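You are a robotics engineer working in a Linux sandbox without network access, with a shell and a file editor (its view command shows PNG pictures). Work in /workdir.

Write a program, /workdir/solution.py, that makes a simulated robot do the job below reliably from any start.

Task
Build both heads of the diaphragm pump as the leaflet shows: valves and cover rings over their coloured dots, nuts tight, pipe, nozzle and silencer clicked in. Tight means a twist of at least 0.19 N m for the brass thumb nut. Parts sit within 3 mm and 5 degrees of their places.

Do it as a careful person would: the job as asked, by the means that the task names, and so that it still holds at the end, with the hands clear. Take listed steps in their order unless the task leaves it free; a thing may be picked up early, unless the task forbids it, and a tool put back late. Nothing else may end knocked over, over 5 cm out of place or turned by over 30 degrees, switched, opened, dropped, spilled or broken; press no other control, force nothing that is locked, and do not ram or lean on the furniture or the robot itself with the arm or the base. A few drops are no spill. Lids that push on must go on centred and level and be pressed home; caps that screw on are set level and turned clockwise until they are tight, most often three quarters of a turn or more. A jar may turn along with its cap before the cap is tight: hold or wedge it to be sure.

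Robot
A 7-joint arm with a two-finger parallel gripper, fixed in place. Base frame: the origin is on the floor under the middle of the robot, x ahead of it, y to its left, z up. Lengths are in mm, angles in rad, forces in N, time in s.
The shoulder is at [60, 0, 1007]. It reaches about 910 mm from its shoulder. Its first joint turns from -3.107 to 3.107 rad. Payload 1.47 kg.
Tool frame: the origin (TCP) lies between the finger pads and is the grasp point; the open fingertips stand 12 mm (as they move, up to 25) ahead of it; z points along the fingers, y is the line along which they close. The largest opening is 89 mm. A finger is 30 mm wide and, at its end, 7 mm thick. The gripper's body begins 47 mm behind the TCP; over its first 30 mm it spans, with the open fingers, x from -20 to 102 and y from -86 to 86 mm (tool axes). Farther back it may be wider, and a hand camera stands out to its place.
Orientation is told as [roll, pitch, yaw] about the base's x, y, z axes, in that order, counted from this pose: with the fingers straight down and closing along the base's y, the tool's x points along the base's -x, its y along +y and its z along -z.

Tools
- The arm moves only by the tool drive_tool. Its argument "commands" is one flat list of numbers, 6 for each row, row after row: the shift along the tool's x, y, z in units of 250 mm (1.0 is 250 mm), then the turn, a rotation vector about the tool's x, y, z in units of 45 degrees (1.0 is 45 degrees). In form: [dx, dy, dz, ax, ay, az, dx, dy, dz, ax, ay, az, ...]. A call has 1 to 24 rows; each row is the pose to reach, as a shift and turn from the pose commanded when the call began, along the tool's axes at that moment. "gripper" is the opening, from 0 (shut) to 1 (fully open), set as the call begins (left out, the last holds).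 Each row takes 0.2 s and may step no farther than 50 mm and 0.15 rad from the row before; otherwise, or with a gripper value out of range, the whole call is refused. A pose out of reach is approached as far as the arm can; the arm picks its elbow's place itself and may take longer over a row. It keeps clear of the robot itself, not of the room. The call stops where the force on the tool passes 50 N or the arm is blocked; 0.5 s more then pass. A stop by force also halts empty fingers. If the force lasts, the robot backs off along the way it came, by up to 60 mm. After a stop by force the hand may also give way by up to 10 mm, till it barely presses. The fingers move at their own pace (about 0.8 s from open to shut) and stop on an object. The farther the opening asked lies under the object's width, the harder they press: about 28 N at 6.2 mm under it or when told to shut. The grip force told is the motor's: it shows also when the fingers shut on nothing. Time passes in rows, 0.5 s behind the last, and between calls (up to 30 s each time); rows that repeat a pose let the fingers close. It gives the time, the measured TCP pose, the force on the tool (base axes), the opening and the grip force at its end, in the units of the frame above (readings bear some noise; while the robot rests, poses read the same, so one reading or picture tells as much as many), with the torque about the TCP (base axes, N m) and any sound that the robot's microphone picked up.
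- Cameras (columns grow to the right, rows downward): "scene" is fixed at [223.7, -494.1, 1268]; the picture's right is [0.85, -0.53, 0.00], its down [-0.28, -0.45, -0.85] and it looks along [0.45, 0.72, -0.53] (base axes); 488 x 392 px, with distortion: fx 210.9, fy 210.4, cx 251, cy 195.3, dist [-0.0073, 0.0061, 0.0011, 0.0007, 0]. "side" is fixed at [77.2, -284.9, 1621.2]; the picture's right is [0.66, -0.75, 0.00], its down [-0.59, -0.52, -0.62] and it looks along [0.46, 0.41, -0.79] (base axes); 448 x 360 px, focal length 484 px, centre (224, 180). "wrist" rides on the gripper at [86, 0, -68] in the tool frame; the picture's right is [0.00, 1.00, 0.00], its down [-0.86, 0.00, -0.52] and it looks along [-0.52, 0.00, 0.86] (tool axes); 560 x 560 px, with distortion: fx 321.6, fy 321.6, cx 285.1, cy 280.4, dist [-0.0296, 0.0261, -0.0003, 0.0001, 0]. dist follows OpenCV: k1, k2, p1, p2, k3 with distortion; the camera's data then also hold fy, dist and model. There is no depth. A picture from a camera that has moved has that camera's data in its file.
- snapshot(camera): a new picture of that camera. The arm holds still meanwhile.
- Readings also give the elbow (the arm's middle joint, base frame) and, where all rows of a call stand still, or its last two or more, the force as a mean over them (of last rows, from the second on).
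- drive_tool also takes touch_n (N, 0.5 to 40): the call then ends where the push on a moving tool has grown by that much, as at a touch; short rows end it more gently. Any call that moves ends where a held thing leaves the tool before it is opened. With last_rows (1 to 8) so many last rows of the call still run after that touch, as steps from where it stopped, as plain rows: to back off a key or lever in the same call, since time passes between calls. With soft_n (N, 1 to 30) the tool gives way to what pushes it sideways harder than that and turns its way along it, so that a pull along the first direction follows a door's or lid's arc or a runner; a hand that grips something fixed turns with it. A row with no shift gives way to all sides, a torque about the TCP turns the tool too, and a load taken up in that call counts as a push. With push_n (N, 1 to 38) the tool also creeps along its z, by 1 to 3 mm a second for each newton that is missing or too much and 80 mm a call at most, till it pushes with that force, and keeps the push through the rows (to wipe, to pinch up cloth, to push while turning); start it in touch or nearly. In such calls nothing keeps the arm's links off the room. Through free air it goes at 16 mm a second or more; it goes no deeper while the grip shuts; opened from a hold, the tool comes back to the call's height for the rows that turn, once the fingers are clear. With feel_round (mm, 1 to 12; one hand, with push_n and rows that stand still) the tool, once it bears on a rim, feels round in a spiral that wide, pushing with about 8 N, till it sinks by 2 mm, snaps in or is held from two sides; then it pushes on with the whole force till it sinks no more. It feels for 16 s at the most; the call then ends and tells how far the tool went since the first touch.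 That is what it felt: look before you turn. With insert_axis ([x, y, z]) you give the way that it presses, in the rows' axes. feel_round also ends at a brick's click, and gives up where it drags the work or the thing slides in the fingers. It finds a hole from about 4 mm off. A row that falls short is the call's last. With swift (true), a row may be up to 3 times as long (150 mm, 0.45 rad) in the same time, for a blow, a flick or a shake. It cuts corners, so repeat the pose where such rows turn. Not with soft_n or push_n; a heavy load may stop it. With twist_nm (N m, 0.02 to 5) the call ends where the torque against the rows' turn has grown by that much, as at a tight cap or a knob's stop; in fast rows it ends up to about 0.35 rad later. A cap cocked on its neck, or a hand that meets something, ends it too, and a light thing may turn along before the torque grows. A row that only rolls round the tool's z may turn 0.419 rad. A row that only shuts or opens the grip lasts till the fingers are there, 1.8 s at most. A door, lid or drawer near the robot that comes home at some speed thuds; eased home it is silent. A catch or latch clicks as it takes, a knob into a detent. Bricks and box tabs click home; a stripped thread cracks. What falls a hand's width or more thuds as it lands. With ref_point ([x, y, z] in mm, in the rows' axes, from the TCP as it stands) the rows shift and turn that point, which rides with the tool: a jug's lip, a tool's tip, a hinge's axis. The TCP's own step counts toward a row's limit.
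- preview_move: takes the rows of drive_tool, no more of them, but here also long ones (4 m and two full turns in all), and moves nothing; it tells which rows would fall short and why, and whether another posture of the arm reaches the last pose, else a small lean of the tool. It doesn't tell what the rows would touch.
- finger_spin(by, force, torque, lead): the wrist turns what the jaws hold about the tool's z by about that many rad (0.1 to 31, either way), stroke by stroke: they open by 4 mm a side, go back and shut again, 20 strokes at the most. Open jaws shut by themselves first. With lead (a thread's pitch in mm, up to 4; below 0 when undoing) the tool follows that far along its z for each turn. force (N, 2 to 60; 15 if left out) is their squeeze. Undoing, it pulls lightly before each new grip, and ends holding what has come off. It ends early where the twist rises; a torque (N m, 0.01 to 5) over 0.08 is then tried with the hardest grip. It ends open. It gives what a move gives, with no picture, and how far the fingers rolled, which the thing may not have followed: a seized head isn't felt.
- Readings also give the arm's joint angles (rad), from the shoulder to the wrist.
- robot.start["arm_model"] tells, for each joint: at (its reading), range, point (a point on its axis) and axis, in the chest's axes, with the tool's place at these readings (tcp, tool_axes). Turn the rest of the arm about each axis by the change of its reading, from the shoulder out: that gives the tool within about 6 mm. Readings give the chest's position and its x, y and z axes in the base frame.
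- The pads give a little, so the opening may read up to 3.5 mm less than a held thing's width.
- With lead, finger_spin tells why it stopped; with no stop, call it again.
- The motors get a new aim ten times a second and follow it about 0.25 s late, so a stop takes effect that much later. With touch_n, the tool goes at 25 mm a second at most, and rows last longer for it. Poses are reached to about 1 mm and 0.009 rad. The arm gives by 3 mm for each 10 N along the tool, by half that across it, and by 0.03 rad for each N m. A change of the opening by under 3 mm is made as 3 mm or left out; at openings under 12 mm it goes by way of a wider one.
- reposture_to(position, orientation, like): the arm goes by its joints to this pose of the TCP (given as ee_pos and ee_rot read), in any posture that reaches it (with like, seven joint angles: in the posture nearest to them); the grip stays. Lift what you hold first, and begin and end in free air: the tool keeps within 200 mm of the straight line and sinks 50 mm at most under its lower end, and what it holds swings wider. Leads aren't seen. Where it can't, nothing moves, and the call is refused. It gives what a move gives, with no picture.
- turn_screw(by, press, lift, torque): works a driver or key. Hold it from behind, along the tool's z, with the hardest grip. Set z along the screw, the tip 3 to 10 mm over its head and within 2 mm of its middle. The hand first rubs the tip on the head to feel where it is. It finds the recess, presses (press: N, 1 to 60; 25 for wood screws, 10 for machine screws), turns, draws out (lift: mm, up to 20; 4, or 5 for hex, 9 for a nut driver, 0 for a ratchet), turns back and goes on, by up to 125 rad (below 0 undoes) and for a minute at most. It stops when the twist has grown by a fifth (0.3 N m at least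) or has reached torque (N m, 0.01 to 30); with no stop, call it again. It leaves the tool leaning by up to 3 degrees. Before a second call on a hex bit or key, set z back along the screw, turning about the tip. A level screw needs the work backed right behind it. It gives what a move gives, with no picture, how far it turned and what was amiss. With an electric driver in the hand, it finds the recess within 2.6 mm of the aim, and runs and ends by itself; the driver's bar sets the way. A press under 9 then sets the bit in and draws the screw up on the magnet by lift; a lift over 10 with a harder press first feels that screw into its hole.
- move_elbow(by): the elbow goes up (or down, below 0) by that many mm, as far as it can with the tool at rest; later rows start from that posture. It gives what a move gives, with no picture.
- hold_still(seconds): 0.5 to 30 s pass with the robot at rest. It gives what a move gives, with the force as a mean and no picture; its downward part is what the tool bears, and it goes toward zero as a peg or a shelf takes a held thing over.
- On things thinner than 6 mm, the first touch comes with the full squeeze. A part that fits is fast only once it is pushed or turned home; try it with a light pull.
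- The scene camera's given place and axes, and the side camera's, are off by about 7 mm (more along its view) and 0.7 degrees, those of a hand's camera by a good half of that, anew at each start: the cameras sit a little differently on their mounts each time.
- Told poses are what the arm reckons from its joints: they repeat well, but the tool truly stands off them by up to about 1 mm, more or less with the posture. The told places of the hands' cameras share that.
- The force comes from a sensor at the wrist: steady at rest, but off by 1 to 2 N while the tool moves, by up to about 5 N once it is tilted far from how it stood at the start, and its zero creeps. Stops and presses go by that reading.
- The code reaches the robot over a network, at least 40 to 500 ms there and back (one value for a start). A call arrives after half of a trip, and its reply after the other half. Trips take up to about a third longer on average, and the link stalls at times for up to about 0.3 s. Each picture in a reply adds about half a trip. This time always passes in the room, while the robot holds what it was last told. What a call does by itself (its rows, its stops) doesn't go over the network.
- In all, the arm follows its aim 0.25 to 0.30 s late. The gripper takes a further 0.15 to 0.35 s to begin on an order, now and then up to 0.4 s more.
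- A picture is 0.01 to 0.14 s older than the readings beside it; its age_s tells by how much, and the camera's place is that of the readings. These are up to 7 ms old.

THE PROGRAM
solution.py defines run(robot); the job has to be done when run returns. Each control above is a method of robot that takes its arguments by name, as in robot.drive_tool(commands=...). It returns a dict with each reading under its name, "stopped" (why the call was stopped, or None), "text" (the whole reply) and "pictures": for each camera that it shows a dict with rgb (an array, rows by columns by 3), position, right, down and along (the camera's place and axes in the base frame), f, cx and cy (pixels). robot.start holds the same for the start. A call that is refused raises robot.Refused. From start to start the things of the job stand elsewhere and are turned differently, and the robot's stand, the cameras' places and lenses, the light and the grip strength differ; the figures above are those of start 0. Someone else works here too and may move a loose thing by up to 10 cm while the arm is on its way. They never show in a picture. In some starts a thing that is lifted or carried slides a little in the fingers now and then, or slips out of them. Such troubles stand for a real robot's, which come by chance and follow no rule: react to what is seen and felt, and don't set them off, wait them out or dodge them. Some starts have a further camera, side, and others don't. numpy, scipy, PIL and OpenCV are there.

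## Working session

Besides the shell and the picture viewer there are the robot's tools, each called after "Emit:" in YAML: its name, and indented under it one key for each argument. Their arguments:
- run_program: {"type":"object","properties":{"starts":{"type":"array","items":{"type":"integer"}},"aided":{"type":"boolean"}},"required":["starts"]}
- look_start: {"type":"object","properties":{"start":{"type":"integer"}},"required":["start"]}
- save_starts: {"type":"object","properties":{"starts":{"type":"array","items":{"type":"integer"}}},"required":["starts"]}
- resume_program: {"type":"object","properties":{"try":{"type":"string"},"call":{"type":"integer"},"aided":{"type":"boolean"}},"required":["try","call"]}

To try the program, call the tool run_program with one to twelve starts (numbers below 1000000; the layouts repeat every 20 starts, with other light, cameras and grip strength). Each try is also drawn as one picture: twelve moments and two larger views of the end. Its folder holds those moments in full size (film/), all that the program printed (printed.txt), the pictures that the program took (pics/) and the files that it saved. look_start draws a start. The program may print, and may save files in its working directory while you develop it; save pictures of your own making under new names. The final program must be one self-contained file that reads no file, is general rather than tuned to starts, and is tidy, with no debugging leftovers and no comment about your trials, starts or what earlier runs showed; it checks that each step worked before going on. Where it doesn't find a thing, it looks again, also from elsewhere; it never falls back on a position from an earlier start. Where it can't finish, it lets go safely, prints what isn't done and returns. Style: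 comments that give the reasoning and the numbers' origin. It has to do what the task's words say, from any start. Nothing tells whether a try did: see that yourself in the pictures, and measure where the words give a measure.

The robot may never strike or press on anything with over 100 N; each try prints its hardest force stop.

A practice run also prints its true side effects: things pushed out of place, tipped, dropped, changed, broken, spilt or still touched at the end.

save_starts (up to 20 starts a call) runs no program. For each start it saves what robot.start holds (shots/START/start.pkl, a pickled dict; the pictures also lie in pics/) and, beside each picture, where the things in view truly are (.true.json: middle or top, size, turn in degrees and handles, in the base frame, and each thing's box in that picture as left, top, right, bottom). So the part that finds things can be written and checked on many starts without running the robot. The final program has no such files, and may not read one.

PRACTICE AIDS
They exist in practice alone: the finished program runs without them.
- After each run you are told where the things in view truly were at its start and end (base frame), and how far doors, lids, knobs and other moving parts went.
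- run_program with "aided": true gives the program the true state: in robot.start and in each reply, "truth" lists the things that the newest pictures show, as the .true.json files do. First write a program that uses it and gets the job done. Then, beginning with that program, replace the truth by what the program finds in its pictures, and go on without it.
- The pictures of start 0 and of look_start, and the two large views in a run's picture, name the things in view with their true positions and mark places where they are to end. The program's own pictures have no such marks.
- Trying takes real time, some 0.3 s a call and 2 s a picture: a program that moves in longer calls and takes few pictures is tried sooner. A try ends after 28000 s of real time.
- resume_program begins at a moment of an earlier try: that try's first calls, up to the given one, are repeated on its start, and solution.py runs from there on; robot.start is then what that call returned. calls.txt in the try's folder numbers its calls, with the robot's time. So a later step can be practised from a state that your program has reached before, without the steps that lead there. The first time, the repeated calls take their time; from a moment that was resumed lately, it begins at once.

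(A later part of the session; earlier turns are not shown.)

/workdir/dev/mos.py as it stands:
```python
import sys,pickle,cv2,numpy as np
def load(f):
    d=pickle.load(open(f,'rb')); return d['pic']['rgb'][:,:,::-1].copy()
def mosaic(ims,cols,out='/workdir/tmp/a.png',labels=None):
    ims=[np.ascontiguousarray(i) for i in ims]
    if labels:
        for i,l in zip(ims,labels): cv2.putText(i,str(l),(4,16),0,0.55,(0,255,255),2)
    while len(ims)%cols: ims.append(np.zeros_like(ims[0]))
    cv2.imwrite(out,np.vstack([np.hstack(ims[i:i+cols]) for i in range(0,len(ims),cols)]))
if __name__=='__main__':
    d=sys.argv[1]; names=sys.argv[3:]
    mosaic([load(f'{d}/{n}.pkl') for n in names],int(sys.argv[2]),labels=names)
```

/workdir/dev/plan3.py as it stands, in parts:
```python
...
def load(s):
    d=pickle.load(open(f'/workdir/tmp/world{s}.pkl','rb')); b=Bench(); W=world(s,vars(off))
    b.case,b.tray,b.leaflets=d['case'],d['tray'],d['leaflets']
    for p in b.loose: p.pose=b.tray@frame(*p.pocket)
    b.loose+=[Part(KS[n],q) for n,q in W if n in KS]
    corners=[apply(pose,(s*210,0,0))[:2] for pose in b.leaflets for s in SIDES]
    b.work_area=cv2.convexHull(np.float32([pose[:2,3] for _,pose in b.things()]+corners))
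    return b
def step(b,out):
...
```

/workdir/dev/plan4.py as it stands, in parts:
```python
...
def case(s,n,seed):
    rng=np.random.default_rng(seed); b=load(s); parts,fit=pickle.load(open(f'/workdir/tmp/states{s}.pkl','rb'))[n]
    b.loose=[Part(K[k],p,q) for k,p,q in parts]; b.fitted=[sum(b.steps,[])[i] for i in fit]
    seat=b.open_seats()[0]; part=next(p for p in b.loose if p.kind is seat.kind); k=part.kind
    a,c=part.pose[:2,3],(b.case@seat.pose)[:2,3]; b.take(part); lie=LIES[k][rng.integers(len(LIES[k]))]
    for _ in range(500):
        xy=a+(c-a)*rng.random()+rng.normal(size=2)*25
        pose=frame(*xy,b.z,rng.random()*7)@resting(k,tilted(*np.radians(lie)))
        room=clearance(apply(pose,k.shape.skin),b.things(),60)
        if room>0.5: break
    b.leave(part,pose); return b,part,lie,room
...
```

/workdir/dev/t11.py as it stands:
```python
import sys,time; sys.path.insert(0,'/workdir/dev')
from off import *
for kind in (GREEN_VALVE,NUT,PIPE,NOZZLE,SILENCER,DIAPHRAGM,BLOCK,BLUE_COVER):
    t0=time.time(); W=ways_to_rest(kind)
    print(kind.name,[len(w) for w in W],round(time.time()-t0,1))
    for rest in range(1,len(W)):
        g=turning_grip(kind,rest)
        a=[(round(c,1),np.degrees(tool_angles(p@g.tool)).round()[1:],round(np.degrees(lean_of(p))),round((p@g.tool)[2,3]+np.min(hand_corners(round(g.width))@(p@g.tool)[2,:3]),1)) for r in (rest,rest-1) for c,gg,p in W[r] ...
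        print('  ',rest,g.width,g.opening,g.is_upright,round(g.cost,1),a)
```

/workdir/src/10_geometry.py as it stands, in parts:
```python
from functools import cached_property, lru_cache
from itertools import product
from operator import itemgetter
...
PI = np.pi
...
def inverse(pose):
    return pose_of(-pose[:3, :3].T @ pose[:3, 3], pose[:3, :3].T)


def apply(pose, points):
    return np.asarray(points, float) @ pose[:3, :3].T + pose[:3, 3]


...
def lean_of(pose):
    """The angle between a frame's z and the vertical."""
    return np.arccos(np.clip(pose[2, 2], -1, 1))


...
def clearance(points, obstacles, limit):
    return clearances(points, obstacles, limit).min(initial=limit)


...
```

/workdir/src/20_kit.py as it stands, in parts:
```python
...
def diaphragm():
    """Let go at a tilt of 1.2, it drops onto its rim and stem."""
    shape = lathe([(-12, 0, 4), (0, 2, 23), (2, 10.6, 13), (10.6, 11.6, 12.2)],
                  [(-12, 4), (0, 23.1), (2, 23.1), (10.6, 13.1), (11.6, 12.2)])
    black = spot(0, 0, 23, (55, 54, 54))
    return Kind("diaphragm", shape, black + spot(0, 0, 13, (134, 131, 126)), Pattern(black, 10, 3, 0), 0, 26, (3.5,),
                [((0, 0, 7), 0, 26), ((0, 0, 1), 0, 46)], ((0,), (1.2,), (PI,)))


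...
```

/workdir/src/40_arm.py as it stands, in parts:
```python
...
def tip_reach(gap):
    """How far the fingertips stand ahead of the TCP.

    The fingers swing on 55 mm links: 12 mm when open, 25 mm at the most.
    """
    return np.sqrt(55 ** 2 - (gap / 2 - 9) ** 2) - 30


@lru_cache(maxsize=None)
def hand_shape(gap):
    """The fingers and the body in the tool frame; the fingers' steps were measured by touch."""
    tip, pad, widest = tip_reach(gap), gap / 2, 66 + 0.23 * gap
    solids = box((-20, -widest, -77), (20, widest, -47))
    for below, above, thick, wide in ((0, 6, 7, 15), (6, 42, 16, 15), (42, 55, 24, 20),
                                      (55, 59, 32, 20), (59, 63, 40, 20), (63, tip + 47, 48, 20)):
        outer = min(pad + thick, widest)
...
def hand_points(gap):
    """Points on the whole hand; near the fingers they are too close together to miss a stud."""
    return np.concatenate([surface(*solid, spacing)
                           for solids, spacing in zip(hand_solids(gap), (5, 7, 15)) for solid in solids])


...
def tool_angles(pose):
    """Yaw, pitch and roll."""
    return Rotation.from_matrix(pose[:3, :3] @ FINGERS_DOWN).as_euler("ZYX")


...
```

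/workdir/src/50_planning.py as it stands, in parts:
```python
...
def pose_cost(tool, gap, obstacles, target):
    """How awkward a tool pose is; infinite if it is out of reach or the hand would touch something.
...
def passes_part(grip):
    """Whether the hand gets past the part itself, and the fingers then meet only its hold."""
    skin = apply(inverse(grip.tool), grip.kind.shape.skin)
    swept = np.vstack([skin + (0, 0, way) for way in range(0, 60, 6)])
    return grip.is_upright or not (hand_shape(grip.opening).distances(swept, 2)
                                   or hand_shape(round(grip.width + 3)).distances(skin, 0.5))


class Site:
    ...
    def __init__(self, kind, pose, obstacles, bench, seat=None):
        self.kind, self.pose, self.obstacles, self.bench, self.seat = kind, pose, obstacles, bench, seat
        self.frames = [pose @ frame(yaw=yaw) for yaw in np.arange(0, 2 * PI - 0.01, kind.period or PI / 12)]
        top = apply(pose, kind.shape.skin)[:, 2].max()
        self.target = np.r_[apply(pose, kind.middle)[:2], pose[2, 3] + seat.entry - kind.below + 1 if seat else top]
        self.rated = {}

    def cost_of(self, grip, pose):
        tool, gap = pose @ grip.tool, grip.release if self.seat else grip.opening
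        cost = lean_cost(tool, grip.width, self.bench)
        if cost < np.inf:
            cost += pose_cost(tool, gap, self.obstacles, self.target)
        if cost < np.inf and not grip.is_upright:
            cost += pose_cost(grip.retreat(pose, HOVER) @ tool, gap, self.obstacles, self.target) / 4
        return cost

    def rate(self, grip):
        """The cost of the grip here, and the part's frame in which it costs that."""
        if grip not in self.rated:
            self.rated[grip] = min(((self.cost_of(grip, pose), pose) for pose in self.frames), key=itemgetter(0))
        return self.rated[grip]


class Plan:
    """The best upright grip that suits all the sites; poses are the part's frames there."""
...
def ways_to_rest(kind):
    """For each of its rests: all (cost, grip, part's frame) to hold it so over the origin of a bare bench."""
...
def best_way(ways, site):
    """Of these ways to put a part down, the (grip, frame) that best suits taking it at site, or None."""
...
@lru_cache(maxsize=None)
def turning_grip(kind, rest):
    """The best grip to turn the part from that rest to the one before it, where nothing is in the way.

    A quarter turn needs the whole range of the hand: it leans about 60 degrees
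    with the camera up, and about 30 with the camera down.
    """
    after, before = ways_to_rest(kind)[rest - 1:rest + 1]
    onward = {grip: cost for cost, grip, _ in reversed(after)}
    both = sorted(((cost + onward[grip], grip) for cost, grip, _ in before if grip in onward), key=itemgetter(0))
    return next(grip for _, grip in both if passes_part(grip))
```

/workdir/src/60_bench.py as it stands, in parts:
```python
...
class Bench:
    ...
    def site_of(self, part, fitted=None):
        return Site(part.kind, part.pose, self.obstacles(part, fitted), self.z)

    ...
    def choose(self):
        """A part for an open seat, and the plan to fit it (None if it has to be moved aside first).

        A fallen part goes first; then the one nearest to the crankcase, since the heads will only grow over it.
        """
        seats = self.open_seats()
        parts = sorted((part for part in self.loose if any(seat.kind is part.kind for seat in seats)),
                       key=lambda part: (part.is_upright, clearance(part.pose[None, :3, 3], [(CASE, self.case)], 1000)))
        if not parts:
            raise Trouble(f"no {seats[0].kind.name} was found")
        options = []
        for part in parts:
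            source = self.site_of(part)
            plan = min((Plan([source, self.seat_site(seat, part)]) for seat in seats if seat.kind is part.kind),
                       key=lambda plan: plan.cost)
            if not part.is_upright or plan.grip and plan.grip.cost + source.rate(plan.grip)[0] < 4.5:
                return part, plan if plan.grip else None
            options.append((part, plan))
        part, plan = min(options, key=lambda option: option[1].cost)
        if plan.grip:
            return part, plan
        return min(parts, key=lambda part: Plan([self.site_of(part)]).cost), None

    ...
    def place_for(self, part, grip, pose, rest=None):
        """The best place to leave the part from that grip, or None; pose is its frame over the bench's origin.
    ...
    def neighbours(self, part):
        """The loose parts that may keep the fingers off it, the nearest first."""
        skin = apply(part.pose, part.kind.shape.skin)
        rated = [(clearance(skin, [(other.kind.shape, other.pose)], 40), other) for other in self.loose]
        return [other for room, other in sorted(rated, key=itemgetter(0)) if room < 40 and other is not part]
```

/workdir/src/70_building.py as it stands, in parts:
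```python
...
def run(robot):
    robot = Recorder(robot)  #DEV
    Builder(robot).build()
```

```bash
cd /workdir && sed -i 's/        g=turning_grip(kind,rest)/        try: g=turning_grip(kind,rest)\n        except StopIteration: print("   none",rest); continue/; s/(round(c,1),/(float(round(c,1)),/; s/,round((p@g.tool)\[2,3\]+\(.*\),1)) for r/,float(round((p@g.tool)[2,3]+\1,1))) for r/' dev/t11.py && python3 dev/t11.py | cut -c1-200; python3 - <<'E'
import sys; sys.path.insert(0,'/workdir/dev')
from off import *
import json
# best existing views of the hand from fixed cameras
R=[]
for s in range(20):
    st=pickle.load(open(f'/workdir/shots/{s}/start.pkl','rb'))
    for c in ('side','scene'):
        if c in st['pictures']:
            p=st['pictures'][c]; d=np.array(st['ee_pos'])+[0,0,90]-p['position']; z=d@p['along']
            u=np.array([p['cx']+p['f']*(d@p['right'])/z,p['cy']+p['f']*(d@p['down'])/z]); h,w=p['rgb'].shape[:2]
            if 30<u[0]<w-30 and 30<u[1]<h-30: R.append((z/p['f'],s,c,u.round(),np.round(p['along'],2),st['ee_rot']))
for r in sorted(R,key=lambda r:r[0])[:6]: print(r)
E
```

```text
green valve [7104, 2236, 1944] 0.6
   1 14 26 False 11.1 [(13.8, array([57., -0.]), 90, 1.4), (12.5, array([-22.,   0.]), 11, 2.2)]
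   2 14 26 False 10.7 [(11.4, array([-20.,   0.]), 180, 1.6), (11.4, array([-20.,  -0.]), 180, 1.6), (14.1, array([59.,  0.]), 101, 3.3)]
thumb nut [4538, 7302, 360] 0.5
   1 24.6 37 False 10.8 [(12.4, array([51.,  0.]), 90, 2.1), (15.2, array([62., -0.]), 101, 1.7), (12.2, array([-28.,   0.]), 11, 2.3)]
   2 24.6 37 False 10.4 [(13.2, array([61.,  0.]), 180, 2.7), (13.2, array([61.,  0.]), 180, 2.7), (11.9, array([-18.,  -0.]), 101, 2.1)]
pipe [3596, 1396] 0.2
   1 20 32 False 11.7 [(14.6, array([61., -0.]), 100, 2.6), (12.7, array([-39.,   0.]), 0, 1.9), (12.7, array([-39.,   0.]), 0, 1.9)]
nozzle [6548, 1238] 0.2
   1 20 32 False 10.5 [(13.4, array([61., -0.]), 100, 2.3), (11.5, array([-39.,   0.]), 0, 1.9), (11.5, array([-39.,   0.]), 0, 1.9)]
silencer [7256, 2852, 4168] 0.4
   1 21.6 34 False 9.4 [(10.9, array([51.,  0.]), 90, 2.4), (9.9, array([-39.,   0.]), 0, 5.0), (9.9, array([-39.,   0.]), 0, 5.0)]
   2 21.6 34 False 9.4 [(10.1, array([-42.,   0.]), 180, 4.0), (10.1, array([-42.,  -0.]), 180, 4.0), (10.7, array([48.,  0.]), 90, 2.2)]
diaphragm [2792, 4062, 704] 0.2
   1 26 38 True 0.9 [(3.3, array([60., -0.]), 69, 6.2), (0.9, array([-9.,  0.]), 0, 13.9), (0.9, array([-9.,  0.]), 0, 13.9)]
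   none 2
valve block [3696, 19152, 2664] 0.7
   1 56 68 True 2.7 [(5.9, array([64., -0.]), 90, 23.3), (3.3, array([-26.,   0.]), 0, 2.0), (3.3, array([-26.,   0.]), 0, 2.0)]
   2 56 68 False 9.4 [(10.2, array([43.,  0.]), 180, 3.4), (10.2, array([43.,  0.]), 180, 3.4), (10.3, array([-47.,  -0.]), 90, 8.2)]
blue cover [5232, 19350, 3312] 0.8
   1 56 68 True 2.7 [(5.9, array([64.,  0.]), 90, 23.3), (3.3, array([-26.,   0.]), 0, 2.0), (3.3, array([-26.,   0.]), 0, 2.0)]
   2 56 68 False 9.2 [(10.0, array([43.,  0.]), 180, 3.4), (10.0, array([43.,  0.]), 180, 3.4), (10.1, array([-47.,  -0.]), 90, 10.3)]
(np.float64(1.3493085857435663), 9, 'side', array([132., 136.]), array([ 0.65, -0.45, -0.61]), [0.001, 0.0, 0.0])
(np.float64(1.406437885462555), 19, 'side', array([241., 100.]), array([ 0.25, -0.72, -0.65]), [-0.002, 0.0, 0.003])
(np.float64(1.4142513389941216), 17, 'side', array([349.,  50.]), array([ 0.52, -0.52, -0.68]), [0.002, -0.002, -0.002])
(np.float64(1.4711869871529217), 5, 'scene', array([458., 173.]), array([ 0.44, -0.39, -0.81]), [0.002, 0.0, 0.002])
(np.float64(1.4805780968006566), 9, 'scene', array([359., 184.]), array([-0.07, -0.52, -0.85]), [0.001, 0.0, 0.0])
(np.float64(1.5044973083012891), 2, 'side', array([178.,  86.]), array([ 0.02, -0.74, -0.67]), [-0.002, 0.002, 0.0])
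```

```bash
cd /workdir && python3 - <<'E'
def sub(f,a,b,n=1):
    s=open(f).read(); assert s.count(a)>=1,(f,a); open(f,'w').write(s.replace(a,b,n))
sub('src/20_kit.py','((0,), (1.2,), (PI,))','((0,), (1.2, 1.3), (PI,))')
sub('src/20_kit.py','Let go at a tilt of 1.2, it drops','Let go at a tilt of up to 1.4, it drops')
sub('src/60_bench.py','''        options = []
        for cost, site in sorted(((cost + site.cost_of(grip, site.pose), site) for cost, site in sites),
                                 key=itemgetter(0)):
            if cost < np.inf and len(options) < 6:
                if rest is not None:
                    cost += site.rate(turning_grip(part.kind, rest))[0] if rest else Plan([site, target]).cost
                options += [(cost, site.pose)] if cost < np.inf else []
        return min(options, key=itemgetter(0))[1] if options else None
''','''        rated = sorted(((cost + site.cost_of(grip, site.pose), site) for cost, site in sites), key=itemgetter(0))
        rated, options = [(cost, site) for cost, site in rated if cost < np.inf], []
        for cost, site in rated if rest is not None else ():
            if len(options) < 6:
                cost += site.rate(turning_grip(part.kind, rest))[0] if rest else Plan([site, target]).cost
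                options += [(cost, site)] if cost < np.inf else []
        return min(options or rated, key=itemgetter(0))[1].pose if rated else None
''')
E
cat > dev/t13.py <<'E'
import sys; sys.path.insert(0,'/workdir/dev')
from plan4 import *
for s,n,seed in eval(sys.argv[1]):
    b,part,lie,room=case(s,n,seed); src=b.site_of(part); print(s,n,seed,part.kind.name,lie,'local',apply(inverse(b.case),apply(part.pose,part.kind.middle)),'axis',(inverse(b.case)@part.pose)[:3,2],'nb',[p.kind.name for p in b.neighbours(part)])
    for rest,ways in enumerate(ways_to_rest(part.kind)):
        w=best_way(ways,src)
        print('  ',rest,w and (w[0].width,np.degrees(tool_angles(src.rate(w[0])[1]@w[0].tool)).round(),np.degrees(tool_angles(w[1]@w[0].tool)).round(),round(np.degrees(lean_of(w[1]))),b.place_for(part,*w,rest) is not None))
E
export OMP_NUM_THREADS=1 OPENBLAS_NUM_THREADS=1; python3 dev/t11.py | grep -A2 diaph | cut -c1-200; python3 dev/t13.py '[(15,8,1016),(4,9,1001),(11,9,1000),(16,15,1003),(6,12,1006),(0,7,1002)]'
```

```text
diaphragm [2792, 8168, 704] 0.2
   1 26 38 True 0.9 [(3.3, array([60., -0.]), 69, 6.2), (5.4, array([66., -0.]), 74, 5.3), (0.9, array([-9.,  0.]), 0, 13.9), (0.9, array([-9.,  0.]), 0, 13.9)]
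   2 46 58 False 10.0 [(13.7, array([66.,  0.]), 180, 2.9), (13.7, array([66.,  0.]), 180, 2.9), (11.8, array([-39.,   0.]), 74, 2.1)]
15 8 1016 blue cover (0, 90) local [289.92 169.49  28.  ] axis [-0.51 -0.86  0.  ] nb []
   0 None
   1 None
   2 None
4 9 1001 blue cover (0, 90) local [221.85  29.54  28.  ] axis [-0.51  0.86  0.  ] nb []
   0 None
   1 (28.0, array([-59.,  43.,   0.]), array([180., -47.,   0.]), 90, True)
   2 None
11 9 1000 blue cover (180, 0) local [ -40.1  -182.58   14.  ] axis [-0.  0. -1.] nb []
   0 None
   1 None
   2 (56, array([-49.,  -8.,   0.]), array([90., -8.,  0.]), 180, True)
16 15 1003 nozzle (90, 0) local [-36.36 -93.92  10.  ] axis [0.65 0.76 0.  ] nb []
   0 None
   1 None
6 12 1006 thumb nut (67, 0) local [-64.12 132.31  12.12] axis [-0.57 -0.72  0.39] nb []
   0 None
   1 None
   2 None
0 7 1002 green valve (180, 0) local [-205.77   64.86    9.8 ] axis [-0.  0. -1.] nb []
   0 None
   1 (14, array([-75., -20.,   0.]), array([90., 59.,  0.]), 101, True)
   2 (14, array([-135.,   -2.,    0.]), array([90., -2.,  0.]), 180, True)
```

```bash
cd /workdir && sed -i 's/rng.normal(size=2)\*25/rng.normal(size=2)*15/' dev/plan4.py && export OMP_NUM_THREADS=1 OPENBLAS_NUM_THREADS=1; timeout 570 python3 dev/plan4.py 0 480 > tmp/w0.txt 2>&1 & timeout 570 python3 dev/plan4.py 1000 480 > tmp/w1.txt 2>&1; wait; cat tmp/w0.txt tmp/w1.txt | wc -l; cat tmp/w0.txt tmp/w1.txt | awk '/STUCK/ || gsub(/</,"<")>3 || $NF>40' | sort -k4,5 | cut -c1-190
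```

```text
39
11 9 1000 blue cover (180, 0) room 60 r 590: <bl 180>180 p-8> <bl 180>90 p43> <bl 90>90 p-12> <bl 90>90 p-1> <bl 90>90 p-1> <bl 90>90 p-1> 10
15 8 1016 blue cover (0, 90) room 60 r 723: STUCK blue cover 2
4 8 1 blue cover (180, 0) room 24 r 486: <bl 180>90 p43> <bl 90>90 p-1> <bl 90>90 p-1> <bl 90>90 p-1> <bl 90>90 p-1> <bl 90>90 p-1> 9
6 8 1019 blue cover (180, 0) room 30 r 629: <bl 180>180 p3> <bl 180>90 p43> <bl 90>90 p-12> <bl 90>90 p-6> <bl 90>90 p-6> <bl 90>90 p-6> 11
1 1 8 diaphragm (180, 0) room 8 r 455: <di 180>180 p-8> <di 180>180 p-2> <di 180>180 p-2> <di 180>180 p-2> <di 180>180 p-2> <di 180>180 p-2> 25
14 0 5 diaphragm (180, 0) room 1 r 468: <si 0>0 p0> <di 180>180 p-8> <di 180>74 p66> <di 74>0 p-11> di2 28
15 4 1011 green valve (90, 0) room 2 r 489: <pi 0>0 p0> STUCK green valve 7
16 15 1003 nozzle (90, 0) room 3 r 609: STUCK nozzle 14
14 12 1012 thumb nut (90, 0) room 7 r 447: STUCK thumb nut 44
15 12 1022 thumb nut (90, 0) room 19 r 403: <th 90>90 p64> <th 90>11 p51> th1 57
4 11 1025 thumb nut (90, 0) room 33 r 309: <th 90>90 p-6> <th 90>11 p-21> th1 41
6 12 1006 thumb nut (67, 0) room 23 r 475: STUCK thumb nut 20
7 12 1008 thumb nut (67, 0) room 14 r 526: <th 0>0 p-26> <th 67>90 p-7> <th 90>11 p-21> th1 61
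7 2 9 valve block (0, 90) room 9 r 392: <th 0>0 p0> <th 0>0 p0> STUCK valve block 418
```

```bash
cd /workdir && python3 - <<'E'
def sub(f,a,b,n=1):
    s=open(f).read(); assert s.count(a)>=1,(f,a); open(f,'w').write(s.replace(a,b,n))
f='src/50_planning.py'
sub(f,'''def turning_grip(kind, rest):
    """The best grip to turn''','''def turning_grips(kind, rest):
    """The best few grips to turn''')
sub(f,'    return next(grip for _, grip in both if passes_part(grip))','    return list(islice((grip for _, grip in both if passes_part(grip)), 8))')
sub('src/10_geometry.py','from itertools import product','from itertools import islice, product')
sub(f,'''        if cost < np.inf:
            cost += pose_cost(tool, gap, self.obstacles, self.target)
        if cost < np.inf and not''','''        # Most grips fail at the fingertips, which are quick to test.
        if cost == np.inf or clearance(apply(tool, fingertip_points(gap)), self.neighbours, 1) < 1:
            return np.inf
        cost += pose_cost(tool, gap, self.obstacles, self.target)
        if cost < np.inf and not''')
sub(f,'''        self.rated = {}
''','''        self.neighbours = [thing for thing in obstacles if clearance(apply(pose, kind.shape.corners), [thing], 50) < 50]
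        self.rated = {}
''')
sub('src/40_arm.py','''@lru_cache(maxsize=None)
def hand_corners(gap):''','''@lru_cache(maxsize=None)
def fingertip_points(gap):
    return hand_points(gap)[hand_points(gap)[:, 2] > tip_reach(gap) - 12]


@lru_cache(maxsize=None)
def hand_corners(gap):''')
sub('src/60_bench.py','''                cost += site.rate(turning_grip(part.kind, rest))[0] if rest else Plan([site, target]).cost
''','''                cost += (min(site.rate(onward)[0] for onward in turning_grips(part.kind, rest)) if rest
                         else Plan([site, target]).cost)
''')
E
sed -i 's/g=turning_grip(kind,rest)/g=turning_grips(kind,rest)[0]/' dev/t11.py
cat > tmp/prof.py <<'E'
import sys; sys.path.insert(0,'/workdir/dev')
from plan4 import *
import cProfile,pstats
def go():
  for s,n,seed in [(11,9,1000),(4,8,1),(15,12,1022),(14,12,1012)]:
    t0=time.time(); b,part,lie,room=case(s,n,seed); out=[]
    while len(out)<6 and step(b,out) is True: pass
    print(out,time.time()-t0)
cProfile.run('go()','tmp/p.out'); pstats.Stats('tmp/p.out').sort_stats('cumtime').print_stats(14)
E
export OMP_NUM_THREADS=1 OPENBLAS_NUM_THREADS=1; python3 tmp/prof.py | cut -c1-150
```

```text
['<bl 180>180 p-8>', '<bl 180>90 p43>', '<bl 90>0 p-47>', 'bl2'] 7.193536281585693
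['<bl 180>90 p43>', '<bl 90>0 p56>', 'si1'] 5.537605285644531
['<th 90>90 p64>', '<th 90>11 p-21>', 'th1'] 34.09823489189148
['STUCK thumb nut'] 1.9799702167510986
Mon Dec 28 03:54:56 2026    tmp/p.out

         26474945 function calls (26432500 primitive calls) in 48.810 seconds

   Ordered by: cumulative time
   List reduced from 318 to 14 due to restriction <14>

   ncalls  tottime  percall  cumtime  percall filename:lineno(function)
        1    0.000    0.000   48.810   48.810 {built-in method builtins.exec}
        1    0.000    0.000   48.809   48.809 <string>:1(<module>)
        1    0.000    0.000   48.809   48.809 /workdir/tmp/prof.py:4(go)
       11    0.006    0.001   48.783    4.435 /workdir/dev/plan3.py:14(step)
        8    0.010    0.001   48.012    6.001 /workdir/src/60_bench.py:248(plan_aside)
   389480    0.513    0.000   43.656    0.000 /workdir/src/50_planning.py:113(cost_of)
     7831    0.061    0.000   39.604    0.005 /workdir/src/50_planning.py:73(pose_cost)
125618/105954    0.085    0.000   38.703    0.000 {built-in method builtins.min}
    88127    0.060    0.000   38.651    0.000 /workdir/src/50_planning.py:124(rate)
   451339    0.119    0.000   38.517    0.000 /workdir/src/50_planning.py:127(<genexpr>)
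    39820    1.646    0.000   37.025    0.001 /workdir/src/10_geometry.py:187(clearances)
       15    0.070    0.005   34.083    2.272 /workdir/src/50_planning.py:160(best_way)
   104004   10.101    0.000   33.234    0.000 /workdir/src/10_geometry.py:173(distances)
  2774110   19.702    0.000   19.702    0.000 {method 'reduce' of 'numpy.ufunc' objects}
```

```bash
cd /workdir && ls && wc -l src/*.py dev/*.py dev/*.sh && cat dev/build.sh && cat dev/devhead.py
```

```text
dev
pics
runs
shots
solution.py
src
start0
tmp
   252 src/10_geometry.py
   195 src/20_kit.py
   165 src/30_vision.py
   227 src/35_finding.py
   252 src/40_arm.py
   179 src/50_planning.py
   266 src/60_bench.py
   502 src/70_building.py
    42 dev/base.py
    27 dev/col.py
    49 dev/det.py
    25 dev/det2.py
    30 dev/devhead.py
    82 dev/dims.py
    20 dev/map1.py
    12 dev/mos.py
    34 dev/off.py
    10 dev/ov.py
    40 dev/plan1.py
    38 dev/plan2.py
    36 dev/plan3.py
    24 dev/plan4.py
    51 dev/prof.py
    17 dev/replay.py
    23 dev/sum.py
    51 dev/t1.py
    19 dev/t10.py
    10 dev/t11.py
    10 dev/t12.py
     7 dev/t13.py
    58 dev/t2.py
    14 dev/t3.py
    35 dev/t4.py
    55 dev/t5.py
    48 dev/t6.py
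    18 dev/t7.py
    32 dev/t8.py
    10 dev/t9.py
    19 dev/tmp1.py
    16 dev/truth.py
    15 dev/v.py
    62 dev/vis.py
    11 dev/wall.py
    20 dev/worlds.py
    52 dev/x_drop.py
    40 dev/x_lay.py
     6 dev/build.sh
  3206 total
#!/bin/bash
# usage: build.sh [extra.py]   (dev build)   |  build.sh final
cd /workdir
if [ "$1" = final ]; then cat src/*.py | grep -v '#DEV$' > solution.py
else cat dev/devhead.py src/*.py $1 > solution.py; fi
python3 -c "import ast;ast.parse(open('solution.py').read())"
import pickle as _pk, numpy as _np, cv2 as _cv2, time as _time
_np.set_printoptions(precision=2,suppress=True,linewidth=250)
_LAST=[None]; _LOG=open('log.txt','w'); _REC=[]; _N=[0]; _PICS=[0]
def log(*a):
    print(f'[{len(_REC)}]',*[round(float(x),3) if isinstance(x,(float,_np.floating)) else x for x in a],file=_LOG,flush=True)
def extra(reply):
    std=('clock','ee_pos','ee_rot','contact_force','ft_torque','finger_gap','grasp_force','joint angles','elbow','chest','joints allow','truth','stops so far','mean force')
    return ' | '.join(l.replace('the force on the tool changed by as much as was asked','TOUCH').split('; the commanded')[0] for l in reply['text'].split('\n') if not l.startswith(std))
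class Recorder:
    def __init__(s,robot):
        s._r=robot; s.start=robot.start; s.Refused=robot.Refused; s._f=open('rec.pkl','wb'); s._save('start',{},robot.start)
    def _save(s,n,kw,o):
        q=dict(o); q['pictures']={c:{**p,'rgb':_cv2.imencode('.png',p['rgb'])[1]} for c,p in o['pictures'].items() if c=='wrist'}
        _pk.dump((n,kw,q),s._f); s._f.flush()
    def __getattr__(s,n):
        def f(**kw):
            t=_time.time(); o=getattr(s._r,n)(**kw); o['wall']=(t,_time.time()); _LAST[0]=o; _REC.append(n); s._save(n,kw,o); return o
        return f
def overlay(view,items,name,size=280):
    im=_cv2.resize(view.rgb.astype('uint8')[:,:,::-1],None,fx=2,fy=2,interpolation=_cv2.INTER_CUBIC)
    for shape,pose,others in items:
        for u in view.edges_of(shape,pose,others)[1]: _cv2.circle(im,tuple(int(a) for a in (u+.5)*2),1,(255,0,255),-1)
    _cv2.imwrite(f'o{len(_REC):04d}_{name}.jpg',im,[_cv2.IMWRITE_JPEG_QUALITY,88])
DEG=_np.array([1,1,1,57.3,57.3,57.3])
import os as _os
SKIP_NUTS=True
def check_map(b): log('map',[(p.kind.name[:6],p.pose[:2,3].round().tolist()) for p in b.bench.loose if p.pocket is None],b.arm.reply['clock'],_time.process_time())
def dev_trouble(b):
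    try: overlay(View(b.robot.snapshot(camera="wrist")["pictures"]["wrist"],b.arm.gap,b.arm.correction),[],"trouble")
    except Exception as e: log('no picture',e)
```

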